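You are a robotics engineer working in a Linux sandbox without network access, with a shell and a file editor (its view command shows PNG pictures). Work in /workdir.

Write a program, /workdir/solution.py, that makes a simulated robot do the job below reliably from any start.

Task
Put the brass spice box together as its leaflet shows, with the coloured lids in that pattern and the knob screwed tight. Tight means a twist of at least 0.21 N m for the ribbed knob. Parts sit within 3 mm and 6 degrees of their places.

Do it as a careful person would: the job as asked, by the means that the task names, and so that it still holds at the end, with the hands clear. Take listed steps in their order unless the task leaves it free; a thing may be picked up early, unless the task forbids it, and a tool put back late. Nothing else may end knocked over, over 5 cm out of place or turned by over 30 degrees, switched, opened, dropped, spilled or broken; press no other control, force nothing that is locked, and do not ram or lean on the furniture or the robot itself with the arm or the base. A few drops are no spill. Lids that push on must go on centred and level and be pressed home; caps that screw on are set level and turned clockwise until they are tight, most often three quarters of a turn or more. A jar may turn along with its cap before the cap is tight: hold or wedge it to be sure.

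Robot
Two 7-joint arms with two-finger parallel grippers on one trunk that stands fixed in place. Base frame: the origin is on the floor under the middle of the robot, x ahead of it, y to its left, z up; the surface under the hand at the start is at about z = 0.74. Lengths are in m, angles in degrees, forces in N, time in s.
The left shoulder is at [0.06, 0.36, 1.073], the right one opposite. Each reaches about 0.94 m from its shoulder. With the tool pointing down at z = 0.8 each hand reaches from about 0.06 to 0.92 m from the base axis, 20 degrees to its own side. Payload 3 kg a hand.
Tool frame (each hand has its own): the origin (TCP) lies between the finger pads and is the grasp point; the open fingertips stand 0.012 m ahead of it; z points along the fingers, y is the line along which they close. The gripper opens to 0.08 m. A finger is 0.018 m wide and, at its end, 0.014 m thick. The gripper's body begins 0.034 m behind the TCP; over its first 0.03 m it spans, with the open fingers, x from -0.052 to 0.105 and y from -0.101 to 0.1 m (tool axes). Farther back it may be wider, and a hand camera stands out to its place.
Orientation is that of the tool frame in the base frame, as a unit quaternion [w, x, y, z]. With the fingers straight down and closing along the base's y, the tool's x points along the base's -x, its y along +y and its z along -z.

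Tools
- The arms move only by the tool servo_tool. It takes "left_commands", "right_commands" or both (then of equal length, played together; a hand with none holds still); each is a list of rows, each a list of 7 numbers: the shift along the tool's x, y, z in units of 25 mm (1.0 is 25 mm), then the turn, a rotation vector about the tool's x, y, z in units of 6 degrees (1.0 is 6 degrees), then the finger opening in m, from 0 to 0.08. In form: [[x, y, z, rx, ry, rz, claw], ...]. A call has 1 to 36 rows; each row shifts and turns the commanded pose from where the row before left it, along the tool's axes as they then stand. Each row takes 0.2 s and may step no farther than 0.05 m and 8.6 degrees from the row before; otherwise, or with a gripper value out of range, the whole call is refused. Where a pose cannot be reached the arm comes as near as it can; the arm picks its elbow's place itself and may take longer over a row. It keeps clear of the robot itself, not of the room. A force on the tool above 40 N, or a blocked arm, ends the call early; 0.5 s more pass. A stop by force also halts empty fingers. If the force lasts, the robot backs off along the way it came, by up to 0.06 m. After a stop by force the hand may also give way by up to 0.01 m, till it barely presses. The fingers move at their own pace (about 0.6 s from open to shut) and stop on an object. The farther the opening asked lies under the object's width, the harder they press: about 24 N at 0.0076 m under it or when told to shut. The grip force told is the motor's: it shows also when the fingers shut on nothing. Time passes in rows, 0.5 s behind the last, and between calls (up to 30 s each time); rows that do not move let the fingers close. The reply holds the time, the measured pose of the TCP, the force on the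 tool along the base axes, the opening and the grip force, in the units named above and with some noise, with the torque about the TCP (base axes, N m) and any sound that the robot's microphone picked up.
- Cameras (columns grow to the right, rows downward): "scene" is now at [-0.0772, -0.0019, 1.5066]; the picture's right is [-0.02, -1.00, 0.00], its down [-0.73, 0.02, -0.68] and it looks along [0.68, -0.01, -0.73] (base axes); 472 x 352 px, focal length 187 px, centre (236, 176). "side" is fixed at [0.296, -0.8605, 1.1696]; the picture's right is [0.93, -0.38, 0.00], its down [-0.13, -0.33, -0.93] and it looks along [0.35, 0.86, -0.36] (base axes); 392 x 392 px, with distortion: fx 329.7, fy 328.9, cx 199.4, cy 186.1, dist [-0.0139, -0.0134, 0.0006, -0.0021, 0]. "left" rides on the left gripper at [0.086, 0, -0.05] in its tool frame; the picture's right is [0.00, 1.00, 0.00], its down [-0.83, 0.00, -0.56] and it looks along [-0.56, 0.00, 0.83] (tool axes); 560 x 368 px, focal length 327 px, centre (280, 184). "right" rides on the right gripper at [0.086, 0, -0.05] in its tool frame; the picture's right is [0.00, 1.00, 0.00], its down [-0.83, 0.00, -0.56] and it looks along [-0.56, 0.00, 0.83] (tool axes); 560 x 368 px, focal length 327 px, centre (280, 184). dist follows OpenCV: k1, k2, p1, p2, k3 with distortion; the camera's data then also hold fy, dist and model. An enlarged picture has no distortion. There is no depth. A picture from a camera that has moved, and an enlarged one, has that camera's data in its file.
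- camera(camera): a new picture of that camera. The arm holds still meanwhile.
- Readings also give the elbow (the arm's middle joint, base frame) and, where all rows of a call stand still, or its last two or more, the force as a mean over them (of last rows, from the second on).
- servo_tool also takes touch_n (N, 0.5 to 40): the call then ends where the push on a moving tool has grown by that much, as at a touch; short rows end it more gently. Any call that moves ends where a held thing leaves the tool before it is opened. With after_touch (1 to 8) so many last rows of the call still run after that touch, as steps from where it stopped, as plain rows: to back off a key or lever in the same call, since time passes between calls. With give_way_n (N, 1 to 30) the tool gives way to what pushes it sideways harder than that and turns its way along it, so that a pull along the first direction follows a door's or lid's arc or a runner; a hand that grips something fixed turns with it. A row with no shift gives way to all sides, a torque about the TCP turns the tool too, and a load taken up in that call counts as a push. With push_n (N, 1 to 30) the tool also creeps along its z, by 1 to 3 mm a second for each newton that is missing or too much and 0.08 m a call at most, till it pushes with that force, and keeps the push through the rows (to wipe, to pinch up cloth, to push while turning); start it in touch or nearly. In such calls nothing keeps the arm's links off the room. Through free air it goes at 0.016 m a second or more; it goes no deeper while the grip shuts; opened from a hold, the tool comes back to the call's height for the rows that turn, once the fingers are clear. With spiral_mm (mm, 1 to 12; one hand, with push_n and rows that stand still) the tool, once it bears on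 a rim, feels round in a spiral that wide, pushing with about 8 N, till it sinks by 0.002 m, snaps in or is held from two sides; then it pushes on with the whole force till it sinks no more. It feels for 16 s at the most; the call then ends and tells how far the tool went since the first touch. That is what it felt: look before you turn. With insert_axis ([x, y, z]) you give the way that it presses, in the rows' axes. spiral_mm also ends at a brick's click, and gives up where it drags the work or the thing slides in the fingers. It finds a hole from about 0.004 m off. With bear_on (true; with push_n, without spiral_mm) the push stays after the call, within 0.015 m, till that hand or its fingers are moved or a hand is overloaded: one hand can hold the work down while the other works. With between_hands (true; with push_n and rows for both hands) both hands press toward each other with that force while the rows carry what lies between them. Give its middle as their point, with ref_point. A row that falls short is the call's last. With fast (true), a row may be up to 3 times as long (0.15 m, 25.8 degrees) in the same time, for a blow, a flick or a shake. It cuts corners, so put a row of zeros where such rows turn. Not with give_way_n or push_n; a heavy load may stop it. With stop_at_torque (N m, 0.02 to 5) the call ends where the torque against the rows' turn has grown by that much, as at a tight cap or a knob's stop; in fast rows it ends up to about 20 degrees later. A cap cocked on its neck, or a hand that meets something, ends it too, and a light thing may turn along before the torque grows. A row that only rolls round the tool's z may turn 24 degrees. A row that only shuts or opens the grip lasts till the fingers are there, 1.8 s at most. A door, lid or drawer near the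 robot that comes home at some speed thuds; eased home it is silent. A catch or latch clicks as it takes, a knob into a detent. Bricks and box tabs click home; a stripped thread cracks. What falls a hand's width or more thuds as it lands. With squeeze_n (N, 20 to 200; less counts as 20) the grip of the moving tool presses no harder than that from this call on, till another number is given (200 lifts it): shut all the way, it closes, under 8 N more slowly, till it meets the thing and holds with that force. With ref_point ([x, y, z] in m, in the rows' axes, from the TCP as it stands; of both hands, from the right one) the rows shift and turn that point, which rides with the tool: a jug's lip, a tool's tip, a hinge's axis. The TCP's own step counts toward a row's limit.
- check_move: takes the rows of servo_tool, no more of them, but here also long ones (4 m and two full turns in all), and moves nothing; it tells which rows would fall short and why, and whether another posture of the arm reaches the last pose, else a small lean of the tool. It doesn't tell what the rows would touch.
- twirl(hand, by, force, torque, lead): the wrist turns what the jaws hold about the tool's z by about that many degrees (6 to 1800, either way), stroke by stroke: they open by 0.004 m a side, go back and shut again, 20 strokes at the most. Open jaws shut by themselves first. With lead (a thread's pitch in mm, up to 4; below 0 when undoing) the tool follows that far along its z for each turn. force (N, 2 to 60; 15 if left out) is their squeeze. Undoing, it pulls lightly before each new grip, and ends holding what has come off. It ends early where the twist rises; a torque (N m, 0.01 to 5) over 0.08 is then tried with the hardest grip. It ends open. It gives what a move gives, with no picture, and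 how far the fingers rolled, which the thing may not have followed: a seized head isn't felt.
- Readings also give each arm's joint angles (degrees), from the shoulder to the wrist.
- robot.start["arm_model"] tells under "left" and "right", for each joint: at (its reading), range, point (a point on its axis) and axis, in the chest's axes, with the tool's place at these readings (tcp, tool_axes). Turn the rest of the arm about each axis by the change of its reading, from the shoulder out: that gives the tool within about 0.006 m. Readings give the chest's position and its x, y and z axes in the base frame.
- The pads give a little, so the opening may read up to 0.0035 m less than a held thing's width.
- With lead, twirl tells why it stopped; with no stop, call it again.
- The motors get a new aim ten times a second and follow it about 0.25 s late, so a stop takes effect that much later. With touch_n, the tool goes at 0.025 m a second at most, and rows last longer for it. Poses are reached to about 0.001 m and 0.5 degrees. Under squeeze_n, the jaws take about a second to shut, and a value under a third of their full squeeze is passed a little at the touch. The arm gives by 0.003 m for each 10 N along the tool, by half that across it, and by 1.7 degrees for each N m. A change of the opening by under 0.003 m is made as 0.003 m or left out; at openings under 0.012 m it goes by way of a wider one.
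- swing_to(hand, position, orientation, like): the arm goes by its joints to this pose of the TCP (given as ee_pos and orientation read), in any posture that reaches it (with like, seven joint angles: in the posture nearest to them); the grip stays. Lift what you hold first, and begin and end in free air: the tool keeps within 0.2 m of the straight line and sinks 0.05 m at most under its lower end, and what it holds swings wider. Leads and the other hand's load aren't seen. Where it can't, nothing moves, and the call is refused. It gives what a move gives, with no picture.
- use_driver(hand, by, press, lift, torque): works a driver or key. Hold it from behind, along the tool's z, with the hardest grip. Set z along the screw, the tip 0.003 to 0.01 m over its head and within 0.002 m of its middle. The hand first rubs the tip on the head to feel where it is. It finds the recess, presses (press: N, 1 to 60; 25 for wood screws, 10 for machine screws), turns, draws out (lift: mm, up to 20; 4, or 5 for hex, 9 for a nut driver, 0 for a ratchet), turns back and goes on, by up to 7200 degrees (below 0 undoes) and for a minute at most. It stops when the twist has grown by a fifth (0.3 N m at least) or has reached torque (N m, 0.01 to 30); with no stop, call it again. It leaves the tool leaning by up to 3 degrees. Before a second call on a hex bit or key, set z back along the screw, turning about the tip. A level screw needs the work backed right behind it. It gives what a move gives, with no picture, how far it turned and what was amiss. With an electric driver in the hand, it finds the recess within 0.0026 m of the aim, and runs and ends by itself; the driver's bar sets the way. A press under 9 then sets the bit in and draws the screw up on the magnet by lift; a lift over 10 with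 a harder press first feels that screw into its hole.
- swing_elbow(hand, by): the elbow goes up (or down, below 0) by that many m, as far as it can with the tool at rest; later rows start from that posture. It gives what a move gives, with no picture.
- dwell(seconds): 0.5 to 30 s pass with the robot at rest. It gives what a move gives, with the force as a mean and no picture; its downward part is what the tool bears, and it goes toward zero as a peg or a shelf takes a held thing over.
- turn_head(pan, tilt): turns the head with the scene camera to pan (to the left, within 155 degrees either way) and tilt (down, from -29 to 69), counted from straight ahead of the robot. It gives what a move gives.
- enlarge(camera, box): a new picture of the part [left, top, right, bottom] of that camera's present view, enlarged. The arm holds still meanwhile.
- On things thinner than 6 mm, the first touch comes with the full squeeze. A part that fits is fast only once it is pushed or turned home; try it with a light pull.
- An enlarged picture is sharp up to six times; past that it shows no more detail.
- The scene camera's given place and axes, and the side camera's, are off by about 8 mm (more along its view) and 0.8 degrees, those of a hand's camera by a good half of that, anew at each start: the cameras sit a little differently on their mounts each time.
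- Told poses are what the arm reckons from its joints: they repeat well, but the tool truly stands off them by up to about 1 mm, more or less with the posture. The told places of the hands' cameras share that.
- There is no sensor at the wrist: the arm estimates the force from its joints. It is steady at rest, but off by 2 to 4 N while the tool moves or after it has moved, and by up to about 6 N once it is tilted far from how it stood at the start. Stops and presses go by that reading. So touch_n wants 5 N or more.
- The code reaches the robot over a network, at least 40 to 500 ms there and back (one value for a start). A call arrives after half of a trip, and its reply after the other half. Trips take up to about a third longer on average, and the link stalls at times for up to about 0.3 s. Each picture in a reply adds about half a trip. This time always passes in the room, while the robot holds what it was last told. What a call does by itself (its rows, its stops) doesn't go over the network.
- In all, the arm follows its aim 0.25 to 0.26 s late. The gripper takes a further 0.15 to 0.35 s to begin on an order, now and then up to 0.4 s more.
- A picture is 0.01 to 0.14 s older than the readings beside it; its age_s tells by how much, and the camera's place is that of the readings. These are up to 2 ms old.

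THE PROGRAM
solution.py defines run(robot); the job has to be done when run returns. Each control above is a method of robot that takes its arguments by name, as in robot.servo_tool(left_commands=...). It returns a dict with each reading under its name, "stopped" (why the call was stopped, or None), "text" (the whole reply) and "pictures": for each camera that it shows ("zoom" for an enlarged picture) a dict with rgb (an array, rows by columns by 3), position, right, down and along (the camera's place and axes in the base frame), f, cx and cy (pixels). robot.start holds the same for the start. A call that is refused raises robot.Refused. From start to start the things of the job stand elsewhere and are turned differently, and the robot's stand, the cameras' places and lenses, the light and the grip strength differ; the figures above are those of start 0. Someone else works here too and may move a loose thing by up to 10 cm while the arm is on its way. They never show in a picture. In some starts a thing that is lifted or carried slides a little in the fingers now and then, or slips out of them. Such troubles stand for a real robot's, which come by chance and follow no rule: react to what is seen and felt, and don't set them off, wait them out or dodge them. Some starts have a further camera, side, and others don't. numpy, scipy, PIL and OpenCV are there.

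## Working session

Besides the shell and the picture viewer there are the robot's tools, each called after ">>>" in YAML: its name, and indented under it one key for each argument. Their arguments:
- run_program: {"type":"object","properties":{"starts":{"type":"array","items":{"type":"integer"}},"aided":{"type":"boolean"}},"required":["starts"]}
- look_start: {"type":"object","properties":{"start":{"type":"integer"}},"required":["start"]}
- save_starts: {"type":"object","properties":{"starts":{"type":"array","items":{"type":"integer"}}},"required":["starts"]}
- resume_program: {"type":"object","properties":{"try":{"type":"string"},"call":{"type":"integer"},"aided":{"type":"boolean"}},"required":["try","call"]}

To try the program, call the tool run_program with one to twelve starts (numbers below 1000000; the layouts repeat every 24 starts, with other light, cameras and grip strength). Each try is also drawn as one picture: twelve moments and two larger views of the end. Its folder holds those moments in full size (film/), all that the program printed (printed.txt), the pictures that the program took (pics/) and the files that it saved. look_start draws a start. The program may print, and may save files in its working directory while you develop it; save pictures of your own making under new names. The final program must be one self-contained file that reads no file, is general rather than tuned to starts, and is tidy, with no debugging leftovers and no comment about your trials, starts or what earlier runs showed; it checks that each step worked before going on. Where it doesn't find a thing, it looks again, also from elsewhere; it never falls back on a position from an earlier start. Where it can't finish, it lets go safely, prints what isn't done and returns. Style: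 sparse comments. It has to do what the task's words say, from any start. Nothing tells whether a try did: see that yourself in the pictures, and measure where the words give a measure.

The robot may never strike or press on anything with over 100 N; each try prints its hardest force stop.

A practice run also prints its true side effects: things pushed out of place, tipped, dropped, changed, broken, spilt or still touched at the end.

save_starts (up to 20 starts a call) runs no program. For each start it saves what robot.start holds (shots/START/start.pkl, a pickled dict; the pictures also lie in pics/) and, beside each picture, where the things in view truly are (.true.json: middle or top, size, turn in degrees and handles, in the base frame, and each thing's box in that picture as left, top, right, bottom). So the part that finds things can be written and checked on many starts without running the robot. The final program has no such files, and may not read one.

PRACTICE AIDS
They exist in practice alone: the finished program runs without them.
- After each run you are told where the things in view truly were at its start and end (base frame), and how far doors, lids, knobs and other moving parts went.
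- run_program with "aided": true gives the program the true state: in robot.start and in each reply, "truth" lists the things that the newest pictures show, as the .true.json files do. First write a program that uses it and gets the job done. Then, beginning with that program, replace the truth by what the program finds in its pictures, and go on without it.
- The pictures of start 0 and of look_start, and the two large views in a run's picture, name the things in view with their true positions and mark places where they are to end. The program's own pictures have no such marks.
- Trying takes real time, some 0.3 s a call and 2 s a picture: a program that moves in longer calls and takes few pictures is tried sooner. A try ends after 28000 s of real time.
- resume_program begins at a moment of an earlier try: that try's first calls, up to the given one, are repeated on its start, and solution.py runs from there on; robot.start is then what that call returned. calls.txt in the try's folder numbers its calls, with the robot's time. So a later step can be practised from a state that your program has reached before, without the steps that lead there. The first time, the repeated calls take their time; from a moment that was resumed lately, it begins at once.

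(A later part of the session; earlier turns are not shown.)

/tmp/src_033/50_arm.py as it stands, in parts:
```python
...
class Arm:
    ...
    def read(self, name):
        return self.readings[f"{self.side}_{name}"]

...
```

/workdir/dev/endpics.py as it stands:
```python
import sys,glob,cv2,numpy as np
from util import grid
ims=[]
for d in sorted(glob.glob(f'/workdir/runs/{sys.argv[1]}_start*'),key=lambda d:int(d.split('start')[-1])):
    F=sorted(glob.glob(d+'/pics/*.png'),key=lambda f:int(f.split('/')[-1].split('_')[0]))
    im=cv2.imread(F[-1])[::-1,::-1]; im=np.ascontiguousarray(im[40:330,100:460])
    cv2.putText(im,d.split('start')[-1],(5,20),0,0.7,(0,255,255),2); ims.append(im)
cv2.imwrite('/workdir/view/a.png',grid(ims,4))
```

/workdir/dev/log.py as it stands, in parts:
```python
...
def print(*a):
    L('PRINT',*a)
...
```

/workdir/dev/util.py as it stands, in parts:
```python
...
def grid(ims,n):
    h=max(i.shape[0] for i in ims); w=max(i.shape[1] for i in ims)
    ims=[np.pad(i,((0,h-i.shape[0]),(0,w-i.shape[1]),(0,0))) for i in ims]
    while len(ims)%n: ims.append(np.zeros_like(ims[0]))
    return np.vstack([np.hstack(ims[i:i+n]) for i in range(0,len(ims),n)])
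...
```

>>> run_program:
  starts: [124,125,126,127,128,129,130,131,132,133,134,135]

```text
start 124: the program ran to its end; ended at 1128 s after 757 calls; force stops 0; side effects: none; picture: runs/034_start124/film.png
truly, at the start (base frame, m): round spice tin middle [0.657, 0.05, 0.755], turned -90.0 degrees; spice cup middle [0.661, -0.136, 0.757], turned -4.0 degrees; spice cup middle [0.591, -0.228, 0.757], turned -59.0 degrees; spice cup middle [0.587, -0.307, 0.757], turned 38.0 degrees; spice cup middle [0.454, -0.203, 0.757], turned -120.0 degrees; spice cup middle [0.591, -0.131, 0.757], turned 113.0 degrees; spice cup middle [0.518, -0.304, 0.757], turned 5.0 degrees; spice cup middle [0.733, -0.137, 0.757], turned -21.0 degrees; white cup lid middle [0.799, -0.046, 0.75], turned 114.0 degrees; red cup lid middle [0.476, -0.05, 0.75], turned -163.0 degrees; green cup lid middle [0.662, -0.288, 0.75], turned 9.0 degrees; blue cup lid middle [0.801, 0.07, 0.75], turned -62.0 degrees; red cup lid middle [0.878, -0.24, 0.75], turned 53.0 degrees; green cup lid middle [0.734, -0.31, 0.75], turned 20.0 degrees; blue cup lid middle [0.751, -0.237, 0.75], turned 32.0 degrees; glazed cover middle [0.622, 0.28, 0.773], turned -79.0 degrees
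truly, at the end (base frame, m): round spice tin middle [0.657, 0.05, 0.755], turned -90.0 degrees; spice cup middle [0.609, 0.078, 0.761], turned 104.0 degrees; spice cup middle [0.705, 0.078, 0.761], turned -54.0 degrees; spice cup middle [0.706, 0.021, 0.761], turned 128.0 degrees; spice cup middle [0.657, 0.049, 0.761], turned -92.0 degrees; spice cup middle [0.657, 0.105, 0.761], turned 164.0 degrees; spice cup middle [0.657, -0.007, 0.761], turned 73.0 degrees; spice cup middle [0.609, 0.022, 0.761], turned 140.0 degrees; white cup lid middle [0.657, 0.049, 0.782], turned 141.0 degrees; red cup lid middle [0.658, -0.007, 0.782], turned -112.0 degrees; green cup lid middle [0.707, 0.021, 0.782], turned 55.0 degrees; blue cup lid middle [0.705, 0.077, 0.782], turned -71.0 degrees; red cup lid middle [0.657, 0.105, 0.782], turned 96.0 degrees; green cup lid middle [0.609, 0.077, 0.782], turned 39.0 degrees; blue cup lid middle [0.61, 0.022, 0.782], turned 98.0 degrees; glazed cover middle [0.658, 0.049, 0.795], turned -121.0 degrees
Looking again, as the red lid slipped out of the fingers.
Looking again, as the blue lid slipped out of the fingers.
The spice box is put together, and its knob is tightened with 0.40 N m.

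start 125: the program ran to its end; ended at 796 s after 621 calls; force stops 0; side effects: none; picture: runs/034_start125/film.png
truly, at the start (base frame, m): round spice tin middle [0.58, 0.008, 0.755], turned -83.0 degrees; spice cup middle [0.417, -0.062, 0.757], turned 146.0 degrees; spice cup middle [0.693, -0.145, 0.757], turned -171.0 degrees; spice cup middle [0.53, -0.265, 0.757], turned -19.0 degrees; spice cup middle [0.741, -0.053, 0.757], turned -73.0 degrees; spice cup middle [0.722, -0.262, 0.757], turned 126.0 degrees; spice cup middle [0.554, -0.351, 0.757], turned 85.0 degrees; spice cup middle [0.645, -0.276, 0.757], turned 102.0 degrees; white cup lid middle [0.909, -0.257, 0.75], turned -85.0 degrees; red cup lid middle [0.375, -0.24, 0.75], turned 159.0 degrees; green cup lid middle [0.552, -0.184, 0.75], turned -15.0 degrees; blue cup lid middle [0.76, 0.069, 0.75], turned 51.0 degrees; red cup lid middle [0.83, -0.277, 0.75], turned 24.0 degrees; green cup lid middle [0.667, -0.349, 0.75], turned -34.0 degrees; blue cup lid middle [0.761, -0.171, 0.75], turned 105.0 degrees; glazed cover middle [0.607, 0.245, 0.773], turned -90.0 degrees
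truly, at the end (base frame, m): round spice tin middle [0.579, 0.008, 0.755], turned -83.0 degrees; spice cup middle [0.579, 0.007, 0.761], turned 157.0 degrees; spice cup middle [0.528, 0.029, 0.761], turned -55.0 degrees; spice cup middle [0.586, -0.048, 0.761], turned 16.0 degrees; spice cup middle [0.534, -0.027, 0.761], turned 88.0 degrees; spice cup middle [0.572, 0.063, 0.761], turned -168.0 degrees; spice cup middle [0.63, -0.013, 0.761], turned 20.0 degrees; spice cup middle [0.624, 0.042, 0.761], turned 120.0 degrees; white cup lid middle [0.58, 0.007, 0.782], turned -3.0 degrees; red cup lid middle [0.586, -0.049, 0.782], turned -176.0 degrees; green cup lid middle [0.631, -0.014, 0.782], turned 12.0 degrees; blue cup lid middle [0.535, -0.027, 0.782], turned 19.0 degrees; red cup lid middle [0.572, 0.063, 0.782], turned 73.0 degrees; green cup lid middle [0.528, 0.028, 0.782], turned -33.0 degrees; blue cup lid middle [0.624, 0.042, 0.782], turned 140.0 degrees; glazed cover middle [0.578, 0.007, 0.795], turned -128.0 degrees
The spice box is put together, and its knob is tightened with 0.29 N m.

start 126: the program ran to its end; ended at 962 s after 687 calls; force stops 0; side effects: none; picture: runs/034_start126/film.png
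truly, at the start (base frame, m): round spice tin middle [0.448, 0.015, 0.755], turned -85.0 degrees; spice cup middle [0.563, -0.149, 0.757], turned -11.0 degrees; spice cup middle [0.6, -0.069, 0.757], turned 101.0 degrees; spice cup middle [0.924, -0.261, 0.757], turned 53.0 degrees; spice cup middle [0.417, -0.297, 0.757], turned -141.0 degrees; spice cup middle [0.603, -0.253, 0.757], turned 95.0 degrees; spice cup middle [0.524, -0.328, 0.757], turned 118.0 degrees; spice cup middle [0.693, -0.051, 0.757], turned 78.0 degrees; white cup lid middle [0.646, 0.037, 0.75], turned 173.0 degrees; red cup lid middle [0.729, -0.146, 0.75], turned 79.0 degrees; green cup lid middle [0.668, -0.336, 0.75], turned -103.0 degrees; blue cup lid middle [0.764, 0.113, 0.75], turned 24.0 degrees; red cup lid middle [0.843, -0.356, 0.75], turned 172.0 degrees; green cup lid middle [0.496, -0.136, 0.75], turned 70.0 degrees; blue cup lid middle [0.506, -0.242, 0.75], turned 39.0 degrees; glazed cover middle [0.616, 0.242, 0.773], turned -89.0 degrees
truly, at the end (base frame, m): round spice tin middle [0.448, 0.015, 0.755], turned -86.0 degrees; spice cup middle [0.499, -0.009, 0.761], turned 100.0 degrees; spice cup middle [0.443, 0.071, 0.761], turned 146.0 degrees; spice cup middle [0.402, -0.018, 0.761], turned -132.0 degrees; spice cup middle [0.447, 0.015, 0.761], turned -93.0 degrees; spice cup middle [0.494, 0.046, 0.761], turned 112.0 degrees; spice cup middle [0.453, -0.041, 0.761], turned 137.0 degrees; spice cup middle [0.397, 0.039, 0.761], turned -174.0 degrees; white cup lid middle [0.447, 0.014, 0.782], turned 144.0 degrees; red cup lid middle [0.453, -0.041, 0.782], turned 115.0 degrees; green cup lid middle [0.397, 0.039, 0.782], turned -95.0 degrees; blue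 cup lid middle [0.402, -0.018, 0.782], turned -35.0 degrees; red cup lid middle [0.443, 0.071, 0.782], turned -126.0 degrees; green cup lid middle [0.499, -0.009, 0.782], turned 96.0 degrees; blue cup lid middle [0.494, 0.046, 0.782], turned 82.0 degrees; glazed cover middle [0.449, 0.014, 0.795], turned -53.0 degrees
The spice box is put together, and its knob is tightened with 0.29 N m.

start 127: the program ran to its end; ended at 1029 s after 749 calls; force stops 0; side effects: none; picture: runs/034_start127/film.png
truly, at the start (base frame, m): round spice tin middle [0.607, 0.0, 0.755], turned -90.0 degrees; spice cup middle [0.596, -0.155, 0.757], turned -42.0 degrees; spice cup middle [0.564, -0.27, 0.757], turned 176.0 degrees; spice cup middle [0.641, -0.373, 0.757], turned -6.0 degrees; spice cup middle [0.912, -0.291, 0.757], turned 102.0 degrees; spice cup middle [0.821, -0.36, 0.757], turned -72.0 degrees; spice cup middle [0.448, 0.012, 0.757], turned 21.0 degrees; spice cup middle [0.75, 0.092, 0.757], turned -48.0 degrees; white cup lid middle [0.744, -0.085, 0.75], turned 92.0 degrees; red cup lid middle [0.435, -0.208, 0.75], turned 178.0 degrees; green cup lid middle [0.842, -0.263, 0.75], turned -23.0 degrees; blue cup lid middle [0.744, 0.01, 0.75], turned -10.0 degrees; red cup lid middle [0.75, -0.301, 0.75], turned 102.0 degrees; green cup lid middle [0.642, -0.234, 0.75], turned 153.0 degrees; blue cup lid middle [0.767, -0.213, 0.75], turned 75.0 degrees; glazed cover middle [0.549, 0.23, 0.773], turned -84.0 degrees
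truly, at the end (base frame, m): round spice tin middle [0.607, 0.0, 0.755], turned -90.0 degrees; spice cup middle [0.656, -0.029, 0.761], turned -104.0 degrees; spice cup middle [0.607, 0.0, 0.761], turned -151.0 degrees; spice cup middle [0.656, 0.028, 0.761], turned -49.0 degrees; spice cup middle [0.558, -0.028, 0.761], turned -66.0 degrees; spice cup middle [0.559, 0.029, 0.761], turned 62.0 degrees; spice cup middle [0.607, -0.056, 0.761], turned 7.0 degrees; spice cup middle [0.608, 0.056, 0.761], turned -71.0 degrees; white cup lid middle [0.608, 0.0, 0.782], turned 118.0 degrees; red cup lid middle [0.607, -0.056, 0.782], turned -163.0 degrees; green cup lid middle [0.559, 0.029, 0.782], turned 28.0 degrees; blue cup lid middle [0.558, -0.029, 0.782], turned -52.0 degrees; red cup lid middle [0.608, 0.057, 0.782], turned 149.0 degrees; green cup lid middle [0.656, -0.03, 0.782], turned -176.0 degrees; blue cup lid middle [0.656, 0.028, 0.782], turned 109.0 degrees; glazed cover middle [0.608, -0.001, 0.795], turned -151.0 degrees
Looking again, as the cup is not where it was seen.
The spice box is put together, and its knob is tightened with 0.31 N m.

start 128: the program ran to its end; ended at 981 s after 709 calls; force stops 0; side effects: none; picture: runs/034_start128/film.png
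truly, at the start (base frame, m): round spice tin middle [0.647, 0.1, 0.755], turned -92.0 degrees; spice cup middle [0.582, -0.049, 0.757], turned 26.0 degrees; spice cup middle [0.583, -0.169, 0.757], turned 86.0 degrees; spice cup middle [0.432, -0.133, 0.757], turned -133.0 degrees; spice cup middle [0.649, -0.079, 0.757], turned 85.0 degrees; spice cup middle [0.727, -0.145, 0.757], turned 76.0 degrees; spice cup middle [0.662, -0.234, 0.757], turned 86.0 degrees; spice cup middle [0.873, -0.205, 0.757], turned 5.0 degrees; white cup lid middle [0.429, 0.016, 0.75], turned 6.0 degrees; red cup lid middle [0.732, -0.045, 0.75], turned -130.0 degrees; green cup lid middle [0.79, -0.149, 0.75], turned 88.0 degrees; blue cup lid middle [0.821, 0.201, 0.75], turned -75.0 degrees; red cup lid middle [0.771, -0.263, 0.75], turned -54.0 degrees; green cup lid middle [0.509, -0.161, 0.75], turned 50.0 degrees; blue cup lid middle [0.805, 0.054, 0.75], turned 67.0 degrees; glazed cover middle [0.561, 0.339, 0.773], turned -86.0 degrees
truly, at the end (base frame, m): round spice tin middle [0.647, 0.1, 0.755], turned -92.0 degrees; spice cup middle [0.695, 0.07, 0.761], turned 119.0 degrees; spice cup middle [0.646, 0.044, 0.761], turned 115.0 degrees; spice cup middle [0.647, 0.1, 0.761], turned -110.0 degrees; spice cup middle [0.697, 0.127, 0.761], turned 16.0 degrees; spice cup middle [0.6, 0.129, 0.761], turned -175.0 degrees; spice cup middle [0.65, 0.156, 0.761], turned 146.0 degrees; spice cup middle [0.599, 0.073, 0.761], turned 171.0 degrees; white cup lid middle [0.648, 0.1, 0.782], turned 10.0 degrees; red cup lid middle [0.65, 0.156, 0.782], turned -98.0 degrees; green cup lid middle [0.6, 0.129, 0.782], turned 129.0 degrees; blue cup lid middle [0.698, 0.126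, 0.782], turned -121.0 degrees; red cup lid middle [0.646, 0.045, 0.782], turned -20.0 degrees; green cup lid middle [0.696, 0.07, 0.782], turned 75.0 degrees; blue cup lid middle [0.599, 0.073, 0.782], turned 100.0 degrees; glazed cover middle [0.648, 0.101, 0.795], turned -124.0 degrees
Looking again, as the blue lid is not where it was seen.
The spice box is put together, and its knob is tightened with 0.37 N m.

start 129: the program ran to its end; ended at 984 s after 705 calls; force stops 0; side effects: none; picture: runs/034_start129/film.png
truly, at the start (base frame, m): round spice tin middle [0.615, 0.17, 0.755], turned -88.0 degrees; spice cup middle [0.542, -0.056, 0.757], turned -74.0 degrees; spice cup middle [0.396, 0.136, 0.757], turned 0.0 degrees; spice cup middle [0.68, -0.018, 0.757], turned 103.0 degrees; spice cup middle [0.577, 0.016, 0.757], turned -161.0 degrees; spice cup middle [0.448, -0.146, 0.757], turned -59.0 degrees; spice cup middle [0.613, -0.157, 0.757], turned 169.0 degrees; spice cup middle [0.838, -0.077, 0.757], turned -69.0 degrees; white cup lid middle [0.754, 0.074, 0.75], turned 89.0 degrees; red cup lid middle [0.676, -0.086, 0.75], turned 81.0 degrees; green cup lid middle [0.764, -0.081, 0.75], turned 114.0 degrees; blue cup lid middle [0.473, 0.247, 0.75], turned 166.0 degrees; red cup lid middle [0.753, -0.172, 0.75], turned -107.0 degrees; green cup lid middle [0.683, -0.204, 0.75], turned 99.0 degrees; blue cup lid middle [0.473, 0.095, 0.75], turned -11.0 degrees; glazed cover middle [0.568, 0.387, 0.773], turned -89.0 degrees
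truly, at the end (base frame, m): round spice tin middle [0.616, 0.17, 0.755], turned -89.0 degrees; spice cup middle [0.666, 0.143, 0.761], turned 24.0 degrees; spice cup middle [0.616, 0.169, 0.761], turned -1.0 degrees; spice cup middle [0.615, 0.225, 0.761], turned 96.0 degrees; spice cup middle [0.664, 0.199, 0.761], turned 131.0 degrees; spice cup middle [0.618, 0.113, 0.761], turned -32.0 degrees; spice cup middle [0.567, 0.196, 0.761], turned -77.0 degrees; spice cup middle [0.568, 0.141, 0.761], turned -158.0 degrees; white cup lid middle [0.616, 0.169, 0.782], turned 62.0 degrees; red cup lid middle [0.618, 0.113, 0.782], turned 112.0 degrees; green cup lid middle [0.568, 0.197, 0.782], turned 156.0 degrees; blue cup lid middle [0.665, 0.199, 0.782], turned 151.0 degrees; red cup lid middle [0.615, 0.225, 0.782], turned -99.0 degrees; green cup lid middle [0.666, 0.143, 0.782], turned 117.0 degrees; blue cup lid middle [0.568, 0.142, 0.782], turned -17.0 degrees; glazed cover middle [0.617, 0.169, 0.795], turned -131.0 degrees
Looking again, as the cover is not where it was seen.
The spice box is put together, and its knob is tightened with 0.30 N m.

start 130: the program ran to its end; ended at 904 s after 631 calls; force stops 0; side effects: none; picture: runs/034_start130/film.png
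truly, at the start (base frame, m): round spice tin middle [0.474, -0.005, 0.755], turned 117.0 degrees; spice cup middle [0.661, 0.037, 0.757], turned 21.0 degrees; spice cup middle [0.505, -0.183, 0.757], turned -13.0 degrees; spice cup middle [0.532, -0.276, 0.757], turned 96.0 degrees; spice cup middle [0.665, -0.118, 0.757], turned -123.0 degrees; spice cup middle [0.427, -0.228, 0.757], turned 111.0 degrees; spice cup middle [0.616, -0.291, 0.757], turned 175.0 degrees; spice cup middle [0.692, -0.036, 0.757], turned 34.0 degrees; white cup lid middle [0.749, -0.311, 0.75], turned 146.0 degrees; red cup lid middle [0.591, -0.196, 0.75], turned 73.0 degrees; green cup lid middle [0.756, -0.194, 0.75], turned 168.0 degrees; blue cup lid middle [0.736, 0.136, 0.75], turned 138.0 degrees; red cup lid middle [0.735, 0.048, 0.75], turned 133.0 degrees; green cup lid middle [0.929, -0.253, 0.75], turned -39.0 degrees; blue cup lid middle [0.845, -0.254, 0.75], turned 164.0 degrees; glazed cover middle [0.501, 0.291, 0.773], turned -88.0 degrees
truly, at the end (base frame, m): round spice tin middle [0.475, -0.005, 0.755], turned 117.0 degrees; spice cup middle [0.419, -0.002, 0.761], turned -81.0 degrees; spice cup middle [0.5, -0.055, 0.761], turned 30.0 degrees; spice cup middle [0.53, -0.008, 0.761], turned 57.0 degrees; spice cup middle [0.45, 0.045, 0.761], turned -49.0 degrees; spice cup middle [0.475, -0.005, 0.761], turned 146.0 degrees; spice cup middle [0.505, 0.041, 0.761], turned -146.0 degrees; spice cup middle [0.444, -0.052, 0.761], turned 30.0 degrees; white cup lid middle [0.476, -0.004, 0.782], turned -162.0 degrees; red cup lid middle [0.501, -0.055, 0.782], turned 105.0 degrees; green cup lid middle [0.531, -0.008, 0.782], turned -154.0 degrees; blue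 cup lid middle [0.505, 0.042, 0.782], turned 106.0 degrees; red cup lid middle [0.45, 0.044, 0.782], turned 103.0 degrees; green cup lid middle [0.419, -0.001, 0.782], turned 29.0 degrees; blue cup lid middle [0.445, -0.052, 0.782], turned -150.0 degrees; glazed cover middle [0.476, -0.005, 0.795], turned -152.0 degrees
The spice box is put together, and its knob is tightened with 0.37 N m.

start 131: the program ran to its end; ended at 1168 s after 719 calls; force stops 0; side effects: none; picture: runs/034_start131/film.png
truly, at the start (base frame, m): round spice tin middle [0.489, 0.072, 0.755], turned -44.0 degrees; spice cup middle [0.863, -0.201, 0.757], turned 72.0 degrees; spice cup middle [0.505, -0.113, 0.757], turned -39.0 degrees; spice cup middle [0.425, -0.268, 0.757], turned -4.0 degrees; spice cup middle [0.733, -0.132, 0.757], turned -77.0 degrees; spice cup middle [0.589, -0.113, 0.757], turned -55.0 degrees; spice cup middle [0.603, -0.241, 0.757], turned 57.0 degrees; spice cup middle [0.661, -0.116, 0.757], turned -156.0 degrees; white cup lid middle [0.717, 0.2, 0.75], turned -43.0 degrees; red cup lid middle [0.771, -0.205, 0.75], turned -91.0 degrees; green cup lid middle [0.35, -0.141, 0.75], turned -110.0 degrees; blue cup lid middle [0.739, 0.123, 0.75], turned 124.0 degrees; red cup lid middle [0.877, -0.267, 0.75], turned 170.0 degrees; green cup lid middle [0.71, -0.241, 0.75], turned 99.0 degrees; blue cup lid middle [0.706, 0.04, 0.75], turned 44.0 degrees; glazed cover middle [0.54, 0.331, 0.773], turned -85.0 degrees
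truly, at the end (base frame, m): round spice tin middle [0.489, 0.07, 0.755], turned -45.0 degrees; spice cup middle [0.435, 0.055, 0.761], turned -142.0 degrees; spice cup middle [0.475, 0.016, 0.761], turned -11.0 degrees; spice cup middle [0.489, 0.07, 0.761], turned 49.0 degrees; spice cup middle [0.45, 0.109, 0.761], turned 19.0 degrees; spice cup middle [0.543, 0.085, 0.761], turned -73.0 degrees; spice cup middle [0.529, 0.031, 0.761], turned 157.0 degrees; spice cup middle [0.503, 0.124, 0.761], turned -119.0 degrees; white cup lid middle [0.49, 0.07, 0.782], turned -80.0 degrees; red cup lid middle [0.475, 0.016, 0.782], turned -46.0 degrees; green cup lid middle [0.53, 0.03, 0.782], turned -92.0 degrees; blue cup lid middle [0.436, 0.055, 0.782], turned 56.0 degrees; red cup lid middle [0.504, 0.123, 0.782], turned -145.0 degrees; green cup lid middle [0.45, 0.109, 0.782], turned 147.0 degrees; blue cup lid middle [0.543, 0.084, 0.782], turned 25.0 degrees; glazed cover middle [0.49, 0.071, 0.795], turned -157.0 degrees
Looking again, as the blue lid is not where it was seen.
The spice box is put together, and its knob is tightened with 0.35 N m.

start 132: the program ran to its end; ended at 820 s after 627 calls; force stops 0; side effects: none; picture: runs/034_start132/film.png
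truly, at the start (base frame, m): round spice tin middle [0.607, 0.0, 0.755], turned -90.0 degrees; spice cup middle [0.763, -0.164, 0.757], turned 52.0 degrees; spice cup middle [0.327, -0.149, 0.757], turned 168.0 degrees; spice cup middle [0.511, -0.21, 0.757], turned -125.0 degrees; spice cup middle [0.408, -0.379, 0.757], turned 72.0 degrees; spice cup middle [0.643, -0.242, 0.757], turned -53.0 degrees; spice cup middle [0.642, -0.326, 0.757], turned 76.0 degrees; spice cup middle [0.439, -0.11, 0.757], turned -171.0 degrees; white cup lid middle [0.758, -0.04, 0.75], turned 144.0 degrees; red cup lid middle [0.425, -0.006, 0.75], turned 14.0 degrees; green cup lid middle [0.711, -0.26, 0.75], turned -2.0 degrees; blue cup lid middle [0.77, 0.045, 0.75], turned -168.0 degrees; red cup lid middle [0.735, -0.342, 0.75], turned 56.0 degrees; green cup lid middle [0.838, -0.353, 0.75], turned 79.0 degrees; blue cup lid middle [0.674, -0.161, 0.75], turned 177.0 degrees; glazed cover middle [0.603, 0.238, 0.773], turned -88.0 degrees
truly, at the end (base frame, m): round spice tin middle [0.606, 0.0, 0.755], turned -90.0 degrees; spice cup middle [0.558, -0.028, 0.761], turned -144.0 degrees; spice cup middle [0.606, -0.001, 0.761], turned 179.0 degrees; spice cup middle [0.655, 0.027, 0.761], turned -125.0 degrees; spice cup middle [0.606, -0.056, 0.761], turned 120.0 degrees; spice cup middle [0.558, 0.028, 0.761], turned 64.0 degrees; spice cup middle [0.607, 0.056, 0.761], turned 137.0 degrees; spice cup middle [0.654, -0.028, 0.761], turned 118.0 degrees; white cup lid middle [0.606, 0.0, 0.782], turned 175.0 degrees; red cup lid middle [0.607, -0.055, 0.782], turned 13.0 degrees; green cup lid middle [0.655, -0.028, 0.782], turned 33.0 degrees; blue cup lid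 middle [0.559, -0.028, 0.782], turned 148.0 degrees; red cup lid middle [0.607, 0.056, 0.782], turned 106.0 degrees; green cup lid middle [0.557, 0.029, 0.782], turned 131.0 degrees; blue cup lid middle [0.656, 0.028, 0.782], turned -151.0 degrees; glazed cover middle [0.608, 0.0, 0.795], turned 179.0 degrees
Looking again, as the orange washer slipped out of the fingers.
The spice box is put together, and its knob is tightened with 0.47 N m.

start 133: the program ran to its end; ended at 2021 s after 1485 calls; force stops 0; side effects: none; picture: runs/034_start133/film.png
truly, at the start (base frame, m): round spice tin middle [0.512, 0.0, 0.755], turned 117.0 degrees; spice cup middle [0.579, -0.353, 0.757], turned -103.0 degrees; spice cup middle [0.624, -0.246, 0.757], turned -13.0 degrees; spice cup middle [0.504, -0.276, 0.757], turned 43.0 degrees; spice cup middle [0.738, 0.07, 0.757], turned 20.0 degrees; spice cup middle [0.719, -0.202, 0.757], turned -138.0 degrees; spice cup middle [0.697, -0.089, 0.757], turned -28.0 degrees; spice cup middle [0.549, -0.179, 0.757], turned -76.0 degrees; white cup lid middle [0.744, -0.019, 0.75], turned -166.0 degrees; red cup lid middle [0.861, -0.347, 0.75], turned -169.0 degrees; green cup lid middle [0.783, -0.374, 0.75], turned 153.0 degrees; blue cup lid middle [0.813, -0.016, 0.75], turned 92.0 degrees; red cup lid middle [0.796, -0.219, 0.75], turned 62.0 degrees; green cup lid middle [0.651, -0.37, 0.75], turned 171.0 degrees; blue cup lid middle [0.748, -0.294, 0.75], turned -148.0 degrees; glazed cover middle [0.668, 0.251, 0.773], turned -89.0 degrees
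truly, at the end (base frame, m): round spice tin middle [0.512, 0.0, 0.755], turned 117.0 degrees; spice cup middle [0.569, -0.004, 0.761], turned -157.0 degrees; spice cup middle [0.542, 0.047, 0.761], turned 20.0 degrees; spice cup middle [0.513, -0.001, 0.761], turned 85.0 degrees; spice cup middle [0.483, -0.048, 0.761], turned -52.0 degrees; spice cup middle [0.487, 0.049, 0.761], turned -53.0 degrees; spice cup middle [0.456, 0.002, 0.761], turned -64.0 degrees; spice cup middle [0.539, -0.05, 0.761], turned -29.0 degrees; white cup lid middle [0.512, -0.001, 0.782], turned -139.0 degrees; red cup lid middle [0.486, 0.049, 0.782], turned 88.0 degrees; green cup lid middle [0.456, 0.002, 0.782], turned -116.0 degrees; blue cup lid middle [0.483, -0.047, 0.782], turned 116.0 degrees; red cup lid middle [0.539, -0.05, 0.782], turned 98.0 degrees; green cup lid middle [0.568, -0.004, 0.782], turned -25.0 degrees; blue cup lid middle [0.543, 0.047, 0.782], turned -99.0 degrees; glazed cover middle [0.514, -0.001, 0.795], turned -138.0 degrees
Looking again, as the green lid slipped out of the fingers.
Looking again, as the orange washer is not where it was seen.
Looking again, as the fingers did not close on the knob.
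Looking again, as the knob is not where it was seen.
Looking again, as the knob is not where it was seen.
Looking again, as no knob is to be seen.
Looking again, as no knob is to be seen.
Looking again, as the knob is not where it was seen.
Looking again, as the knob is not where it was seen.
Looking again, as no knob is to be seen.
Looking again, as the knob is not where it was seen.
Looking again, as the knob is not where it was seen.
Looking again, as the knob is not where it was seen.
Looking again, as the knob slipped out of the fingers.
Looking again, as the knob is not where it was seen.
The spice box is put together, and its knob is tightened with 0.42 N m.

start 134: the program ran to its end; ended at 791 s after 624 calls; force stops 0; side effects: none; picture: runs/034_start134/film.png
truly, at the start (base frame, m): round spice tin middle [0.607, 0.021, 0.755], turned -95.0 degrees; spice cup middle [0.591, -0.128, 0.757], turned 74.0 degrees; spice cup middle [0.44, 0.053, 0.757], turned 119.0 degrees; spice cup middle [0.392, -0.183, 0.757], turned 58.0 degrees; spice cup middle [0.528, -0.2, 0.757], turned 163.0 degrees; spice cup middle [0.317, -0.271, 0.757], turned 99.0 degrees; spice cup middle [0.729, -0.36, 0.757], turned 119.0 degrees; spice cup middle [0.639, -0.297, 0.757], turned 33.0 degrees; white cup lid middle [0.764, -0.063, 0.75], turned 92.0 degrees; red cup lid middle [0.726, -0.275, 0.75], turned 80.0 degrees; green cup lid middle [0.868, -0.336, 0.75], turned 109.0 degrees; blue cup lid middle [0.754, 0.077, 0.75], turned -14.0 degrees; red cup lid middle [0.907, -0.234, 0.75], turned 81.0 degrees; green cup lid middle [0.741, -0.203, 0.75], turned -149.0 degrees; blue cup lid middle [0.511, -0.13, 0.75], turned -150.0 degrees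; glazed cover middle [0.615, 0.245, 0.773], turned -87.0 degrees
truly, at the end (base frame, m): round spice tin middle [0.607, 0.021, 0.755], turned -95.0 degrees; spice cup middle [0.613, 0.077, 0.761], turned 113.0 degrees; spice cup middle [0.652, -0.011, 0.761], turned 161.0 degrees; spice cup middle [0.601, -0.035, 0.761], turned 77.0 degrees; spice cup middle [0.658, 0.044, 0.761], turned 159.0 degrees; spice cup middle [0.607, 0.021, 0.761], turned 131.0 degrees; spice cup middle [0.556, -0.001, 0.761], turned -73.0 degrees; spice cup middle [0.562, 0.054, 0.761], turned 151.0 degrees; white cup lid middle [0.607, 0.021, 0.782], turned 141.0 degrees; red cup lid middle [0.602, -0.035, 0.782], turned 119.0 degrees; green cup lid middle [0.562, 0.053, 0.782], turned 86.0 degrees; blue cup lid middle [0.556, -0.001, 0.782], turned -50.0 degrees; red cup lid middle [0.613, 0.077, 0.782], turned 123.0 degrees; green cup lid middle [0.653, -0.011, 0.782], turned -116.0 degrees; blue cup lid middle [0.658, 0.044, 0.782], turned -128.0 degrees; glazed cover middle [0.608, 0.021, 0.795], turned -173.0 degrees
The spice box is put together, and its knob is tightened with 0.45 N m.

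start 135: the program ran to its end; ended at 866 s after 634 calls; force stops 0; side effects: none; picture: runs/034_start135/film.png
truly, at the start (base frame, m): round spice tin middle [0.651, -0.036, 0.755], turned 97.0 degrees; spice cup middle [0.48, -0.091, 0.757], turned -99.0 degrees; spice cup middle [0.455, -0.336, 0.757], turned -42.0 degrees; spice cup middle [0.484, -0.171, 0.757], turned -8.0 degrees; spice cup middle [0.651, -0.199, 0.757], turned 108.0 degrees; spice cup middle [0.629, -0.296, 0.757], turned 109.0 degrees; spice cup middle [0.637, -0.396, 0.757], turned 91.0 degrees; spice cup middle [0.359, -0.313, 0.757], turned -138.0 degrees; white cup lid middle [0.801, -0.149, 0.75], turned 93.0 degrees; red cup lid middle [0.733, -0.216, 0.75], turned -14.0 degrees; green cup lid middle [0.554, -0.222, 0.75], turned -62.0 degrees; blue cup lid middle [0.812, 0.018, 0.75], turned -118.0 degrees; red cup lid middle [0.79, -0.289, 0.75], turned -55.0 degrees; green cup lid middle [0.731, -0.415, 0.75], turned -78.0 degrees; blue cup lid middle [0.802, -0.081, 0.75], turned -66.0 degrees; glazed cover middle [0.657, 0.195, 0.773], turned -90.0 degrees
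truly, at the end (base frame, m): round spice tin middle [0.65, -0.037, 0.755], turned 97.0 degrees; spice cup middle [0.695, -0.004, 0.761], turned -108.0 degrees; spice cup middle [0.657, -0.093, 0.761], turned 4.0 degrees; spice cup middle [0.702, -0.059, 0.761], turned -63.0 degrees; spice cup middle [0.606, -0.071, 0.761], turned -79.0 degrees; spice cup middle [0.644, 0.018, 0.761], turned -180.0 degrees; spice cup middle [0.599, -0.015, 0.761], turned 48.0 degrees; spice cup middle [0.65, -0.037, 0.761], turned -103.0 degrees; white cup lid middle [0.65, -0.037, 0.782], turned 121.0 degrees; red cup lid middle [0.657, -0.092, 0.782], turned 13.0 degrees; green cup lid middle [0.702, -0.059, 0.782], turned -38.0 degrees; blue cup lid middle [0.606, -0.071, 0.782], turned -72.0 degrees; red cup lid middle [0.644, 0.018, 0.782], turned -12.0 degrees; green cup lid middle [0.6, -0.015, 0.782], turned -71.0 degrees; blue cup lid middle [0.696, -0.004, 0.782], turned -38.0 degrees; glazed cover middle [0.651, -0.037, 0.795], turned -172.0 degrees
The spice box is put together, and its knob is tightened with 0.39 N m.
```

```bash
cd /workdir/dev; python endpics.py 034; cd ..; ls runs/034_start133/pics/*.png | sed 's/.*\///; s/.png//' | sort -n | awk -F_ '$1>560' | tr '\n' ' '
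```

```text
563_right 566_right 569_right 575_left 578_left 581_left 584_left 587_left 590_left 595_left 599_left 605_left 609_left 615_left 620_left 625_left 629_left 636_left 640_left 644_left 650_left 655_left 672_right 675_right 678_right 683_left 686_left 690_left 694_left 700_right 703_right 706_right 712_left 715_left 718_left 722_left 729_right 732_right 735_right 741_left 744_left 747_left 752_right 755_right 758_right 764_left 767_left 770_left 773_left 776_left 779_left 785_right 789_right 792_right 797_left 800_left 803_left 808_right 811_right 814_right 820_left 823_left 826_left 829_left 832_left 835_left 841_right 844_right 847_right 853_left 856_left 859_left 863_left 869_right 872_right 875_right 881_left 884_left 887_left 891_left 897_right 901_right 904_right 910_left 913_left 916_left 921_right 924_right 927_right 932_left 935_left 939_left 942_left 945_left 948_left 951_left 954_left 957_left 963_right 966_right 969_right 975_left 978_left 981_left 986_right 989_right 992_right 997_left 1000_left 1003_left 1007_left 1017_left 1026_right 1029_right 1032_right 1038_left 1041_left 1044_left 1050_right 1057_right 1060_right 1064_right 1069_left 1072_left 1075_left 1080_right 1083_right 1086_right 1091_right 1099_right 1109_right 1112_right 1116_right 1121_left 1124_left 1127_left 1133_right 1140_right 1143_right 1146_right 1151_left 1154_left 1157_left 1162_right 1165_right 1168_right 1172_right 1182_right 1192_right 1195_right 1198_right 1203_left 1206_left 1209_left 1215_right 1222_right 1225_right 1228_right 1233_left 1236_left 1239_left 1244_right 1247_right 1251_right 1255_right 1264_right 1274_right 1277_right 1280_right 1285_left 1288_left 1291_left 1297_right 1299_right 1305_right 1312_right 1316_right 1319_right 1324_left 1327_left 1330_left 1336_right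 1343_right 1346_right 1349_right 1354_left 1357_left 1360_left 1365_right 1368_right 1371_right 1375_right 1384_right 1396_right 1399_right 1402_right 1407_left 1410_left 1413_left 1419_right 1421_right 1427_right 1431_right 1455_right 1465_right 1548_right 
```

View /workdir/view/a.png

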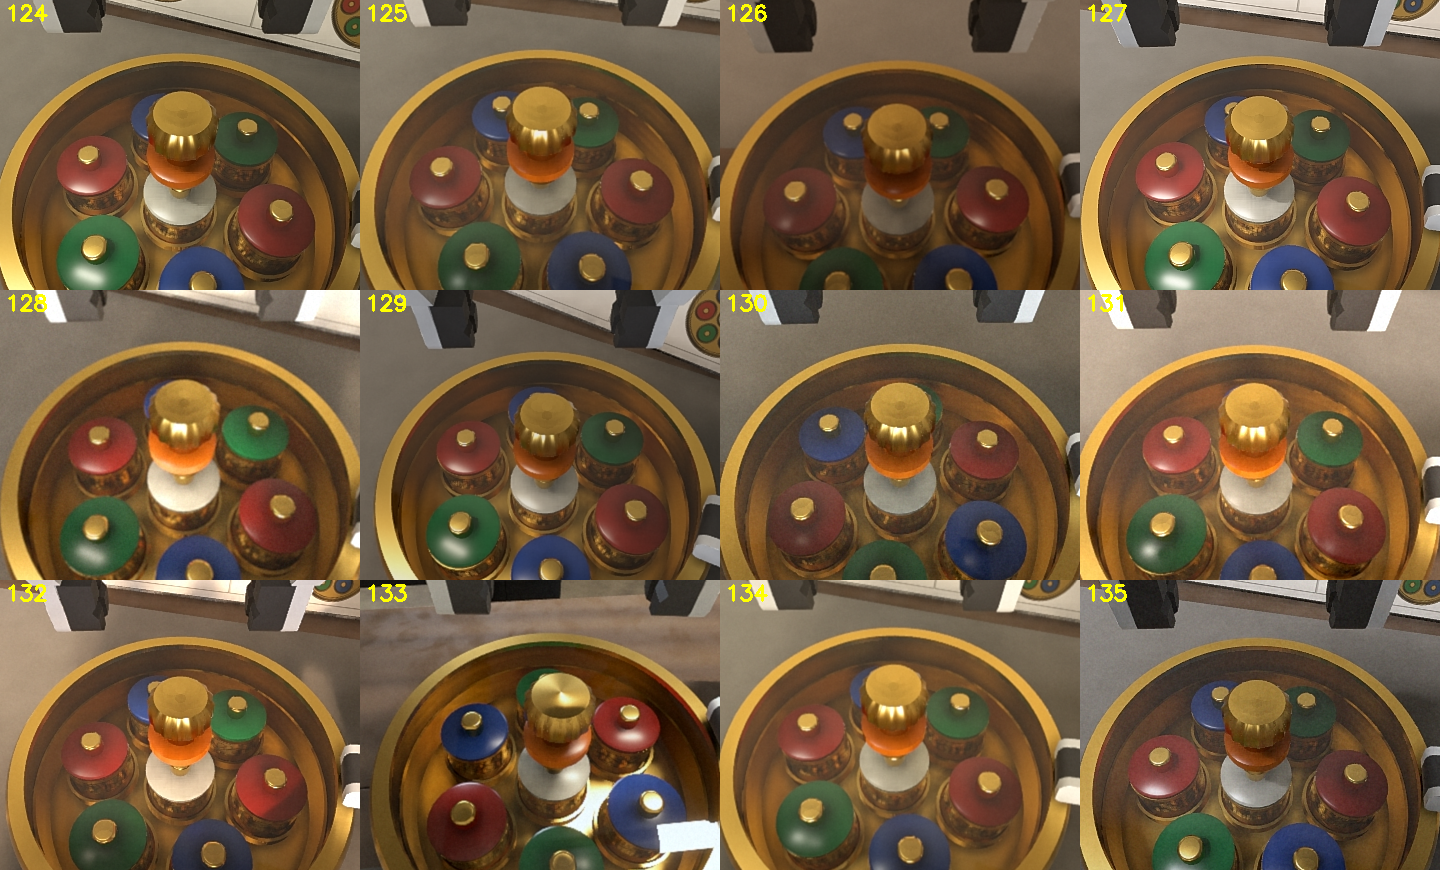

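```bash
cd /workdir/dev; cat > mg.py <<'E'
import sys,cv2,glob
from util import grid
d=sys.argv[1]; cols=int(sys.argv[2]); sc=float(sys.argv[3])
ims=[]
for n in sys.argv[4:]:
    f=glob.glob(f'/workdir/runs/{d}/pics/{n}_*.png')[0]
    im=cv2.resize(cv2.imread(f),None,fx=sc,fy=sc,interpolation=cv2.INTER_AREA)
    cv2.putText(im,n,(5,20),0,0.6,(0,255,255),2); ims.append(im)
cv2.imwrite('/workdir/view/a.png',grid(ims,cols))
E
python mg.py 034_start133 4 0.65 620 625 629 636 640 644 650 655 683 686 690 694 722 773 776 779 829 863 891 942 951 1007 1017 1050
```

```text
(no output)
```

View /workdir/view/a.png

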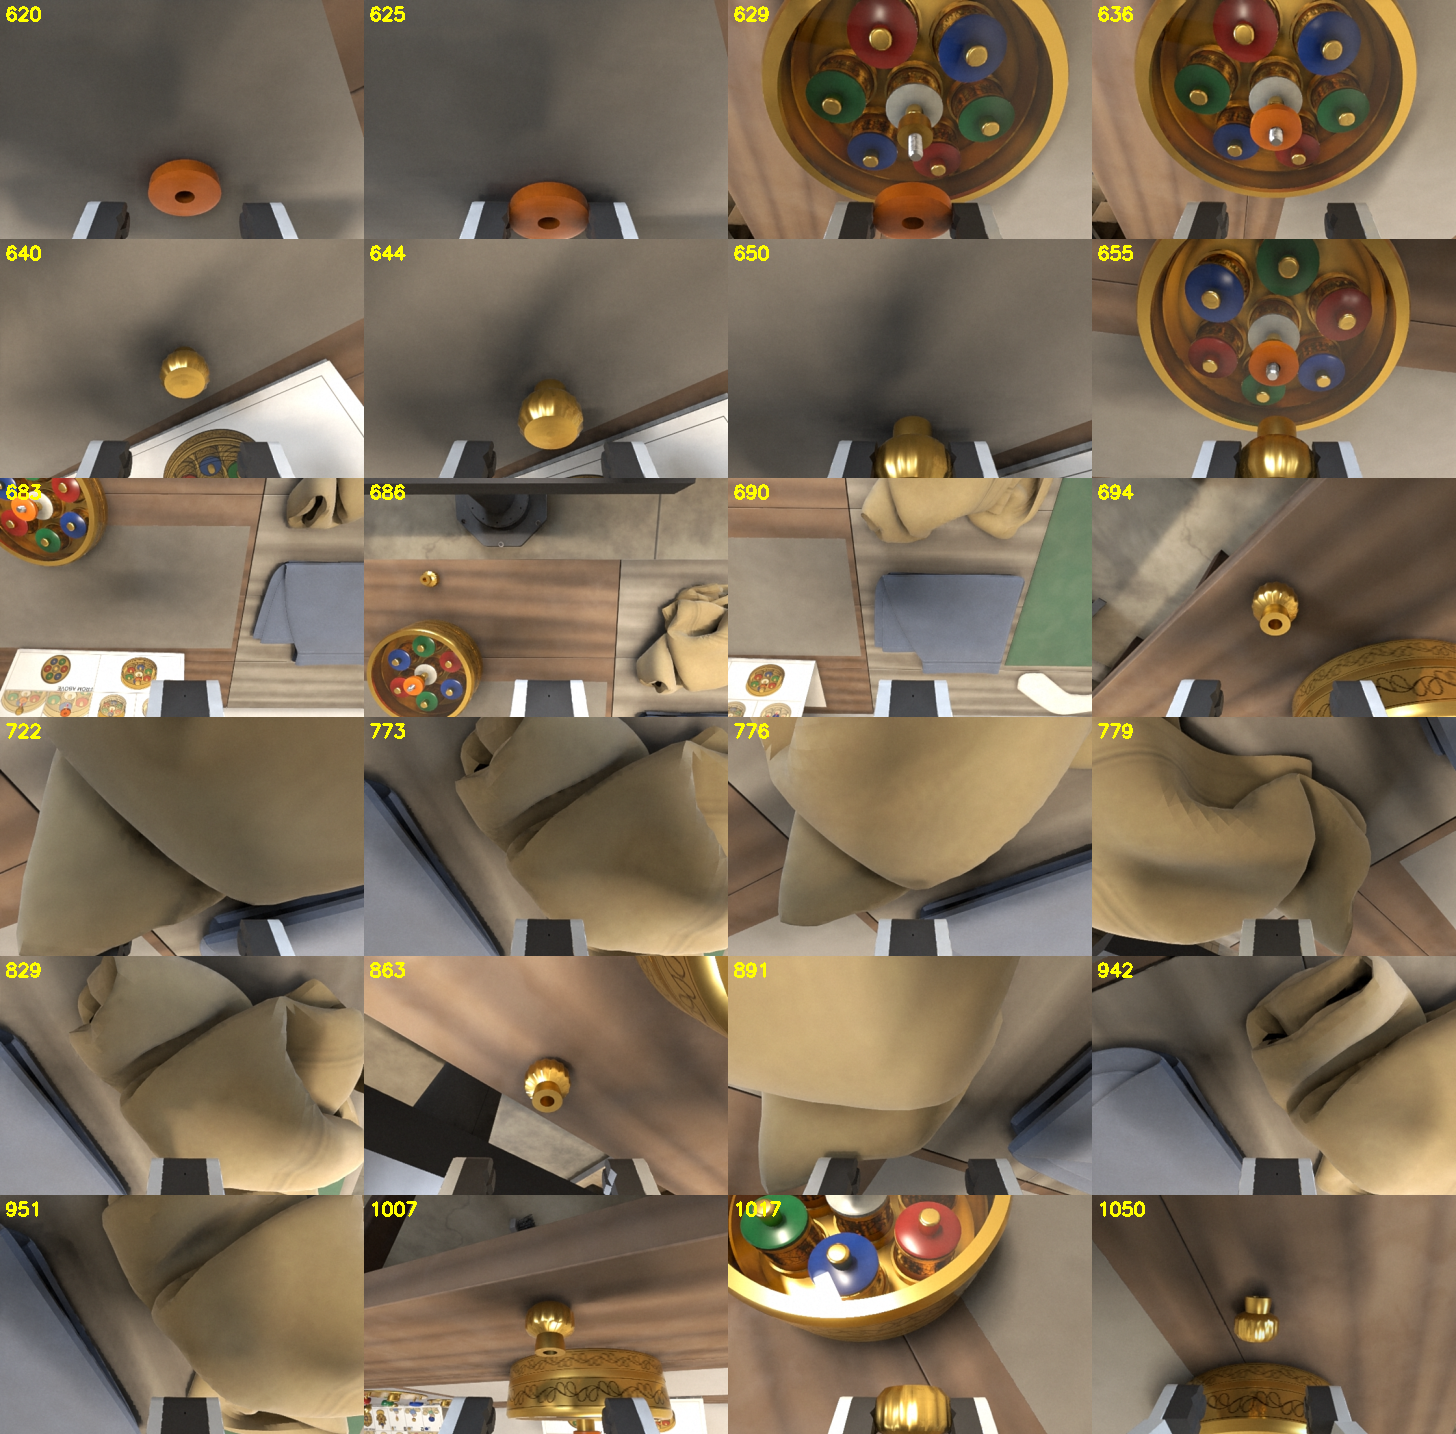

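```bash
cd /workdir; grep -n "camera" runs/034_start133/calls.txt | wc -l; ls runs/034_start133/pics/*.png | wc -l; python - <<'E'
import glob,json
F=sorted(glob.glob('/workdir/runs/034_start133/pics/*.png'),key=lambda f:int(f.split('/')[-1].split('_')[0]))
cams=[l.split() for l in open('/workdir/runs/034_start133/calls.txt') if 'camera' in l]
print(F[:6],len(F),len(cams))
L=open('/workdir/runs/034_start133/calls.txt').read().split('\n')
i=[k for k,f in enumerate(F) if '/655_' in f][0]
off=len(F)-len(cams)
c=int(cams[i-off][0]); print('\n'.join(L[c-3:c+22]))
print(open(F[i][:-4]+'.json').read()[:800])
E
cd dev; python mg.py 034_start133 4 0.65 1050 1080 1091 1099 1133 1162 1172 1182 1215 1244 1255 1264 1297 1299 1305 1336 1365 1375 1384 1419 1421 1427 1431 1455
```

```text
317
321
['/workdir/runs/034_start133/pics/000_scene.png', '/workdir/runs/034_start133/pics/000_left.png', '/workdir/runs/034_start133/pics/000_right.png', '/workdir/runs/034_start133/pics/000_side.png', '/workdir/runs/034_start133/pics/009_right.png', '/workdir/runs/034_start133/pics/012_right.png'] 321 317
602 757.7 s check_move
603 760.3 s servo_tool
604 760.5 s camera
605 762.4 s servo_tool
606 763.4 s servo_tool
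607 764.5 s servo_tool
608 766.6 s servo_tool
609 769.2 s servo_tool
610 770.6 s servo_tool
611 773.3 s servo_tool
612 774.3 s servo_tool
613 775.3 s servo_tool
614 776.4 s servo_tool
615 777.8 s servo_tool
616 779.2 s servo_tool
617 779.3 s check_move
618 782.9 s servo_tool
619 783.0 s check_move
620 785.3 s servo_tool
621 785.4 s camera
622 785.6 s check_move
623 787.5 s servo_tool
624 787.6 s camera
625 787.8 s check_move
626 790.4 s servo_tool
{"position": [0.4255, -0.0097, 0.9415], "right": [-0.1289, 0.9916, -0.0025], "down": [0.8228, 0.1084, 0.5578], "along": [0.5535, 0.0699, -0.8299], "f": 326.9, "cx": 280.0, "cy": 184.0, "age_s": 0.075}
```

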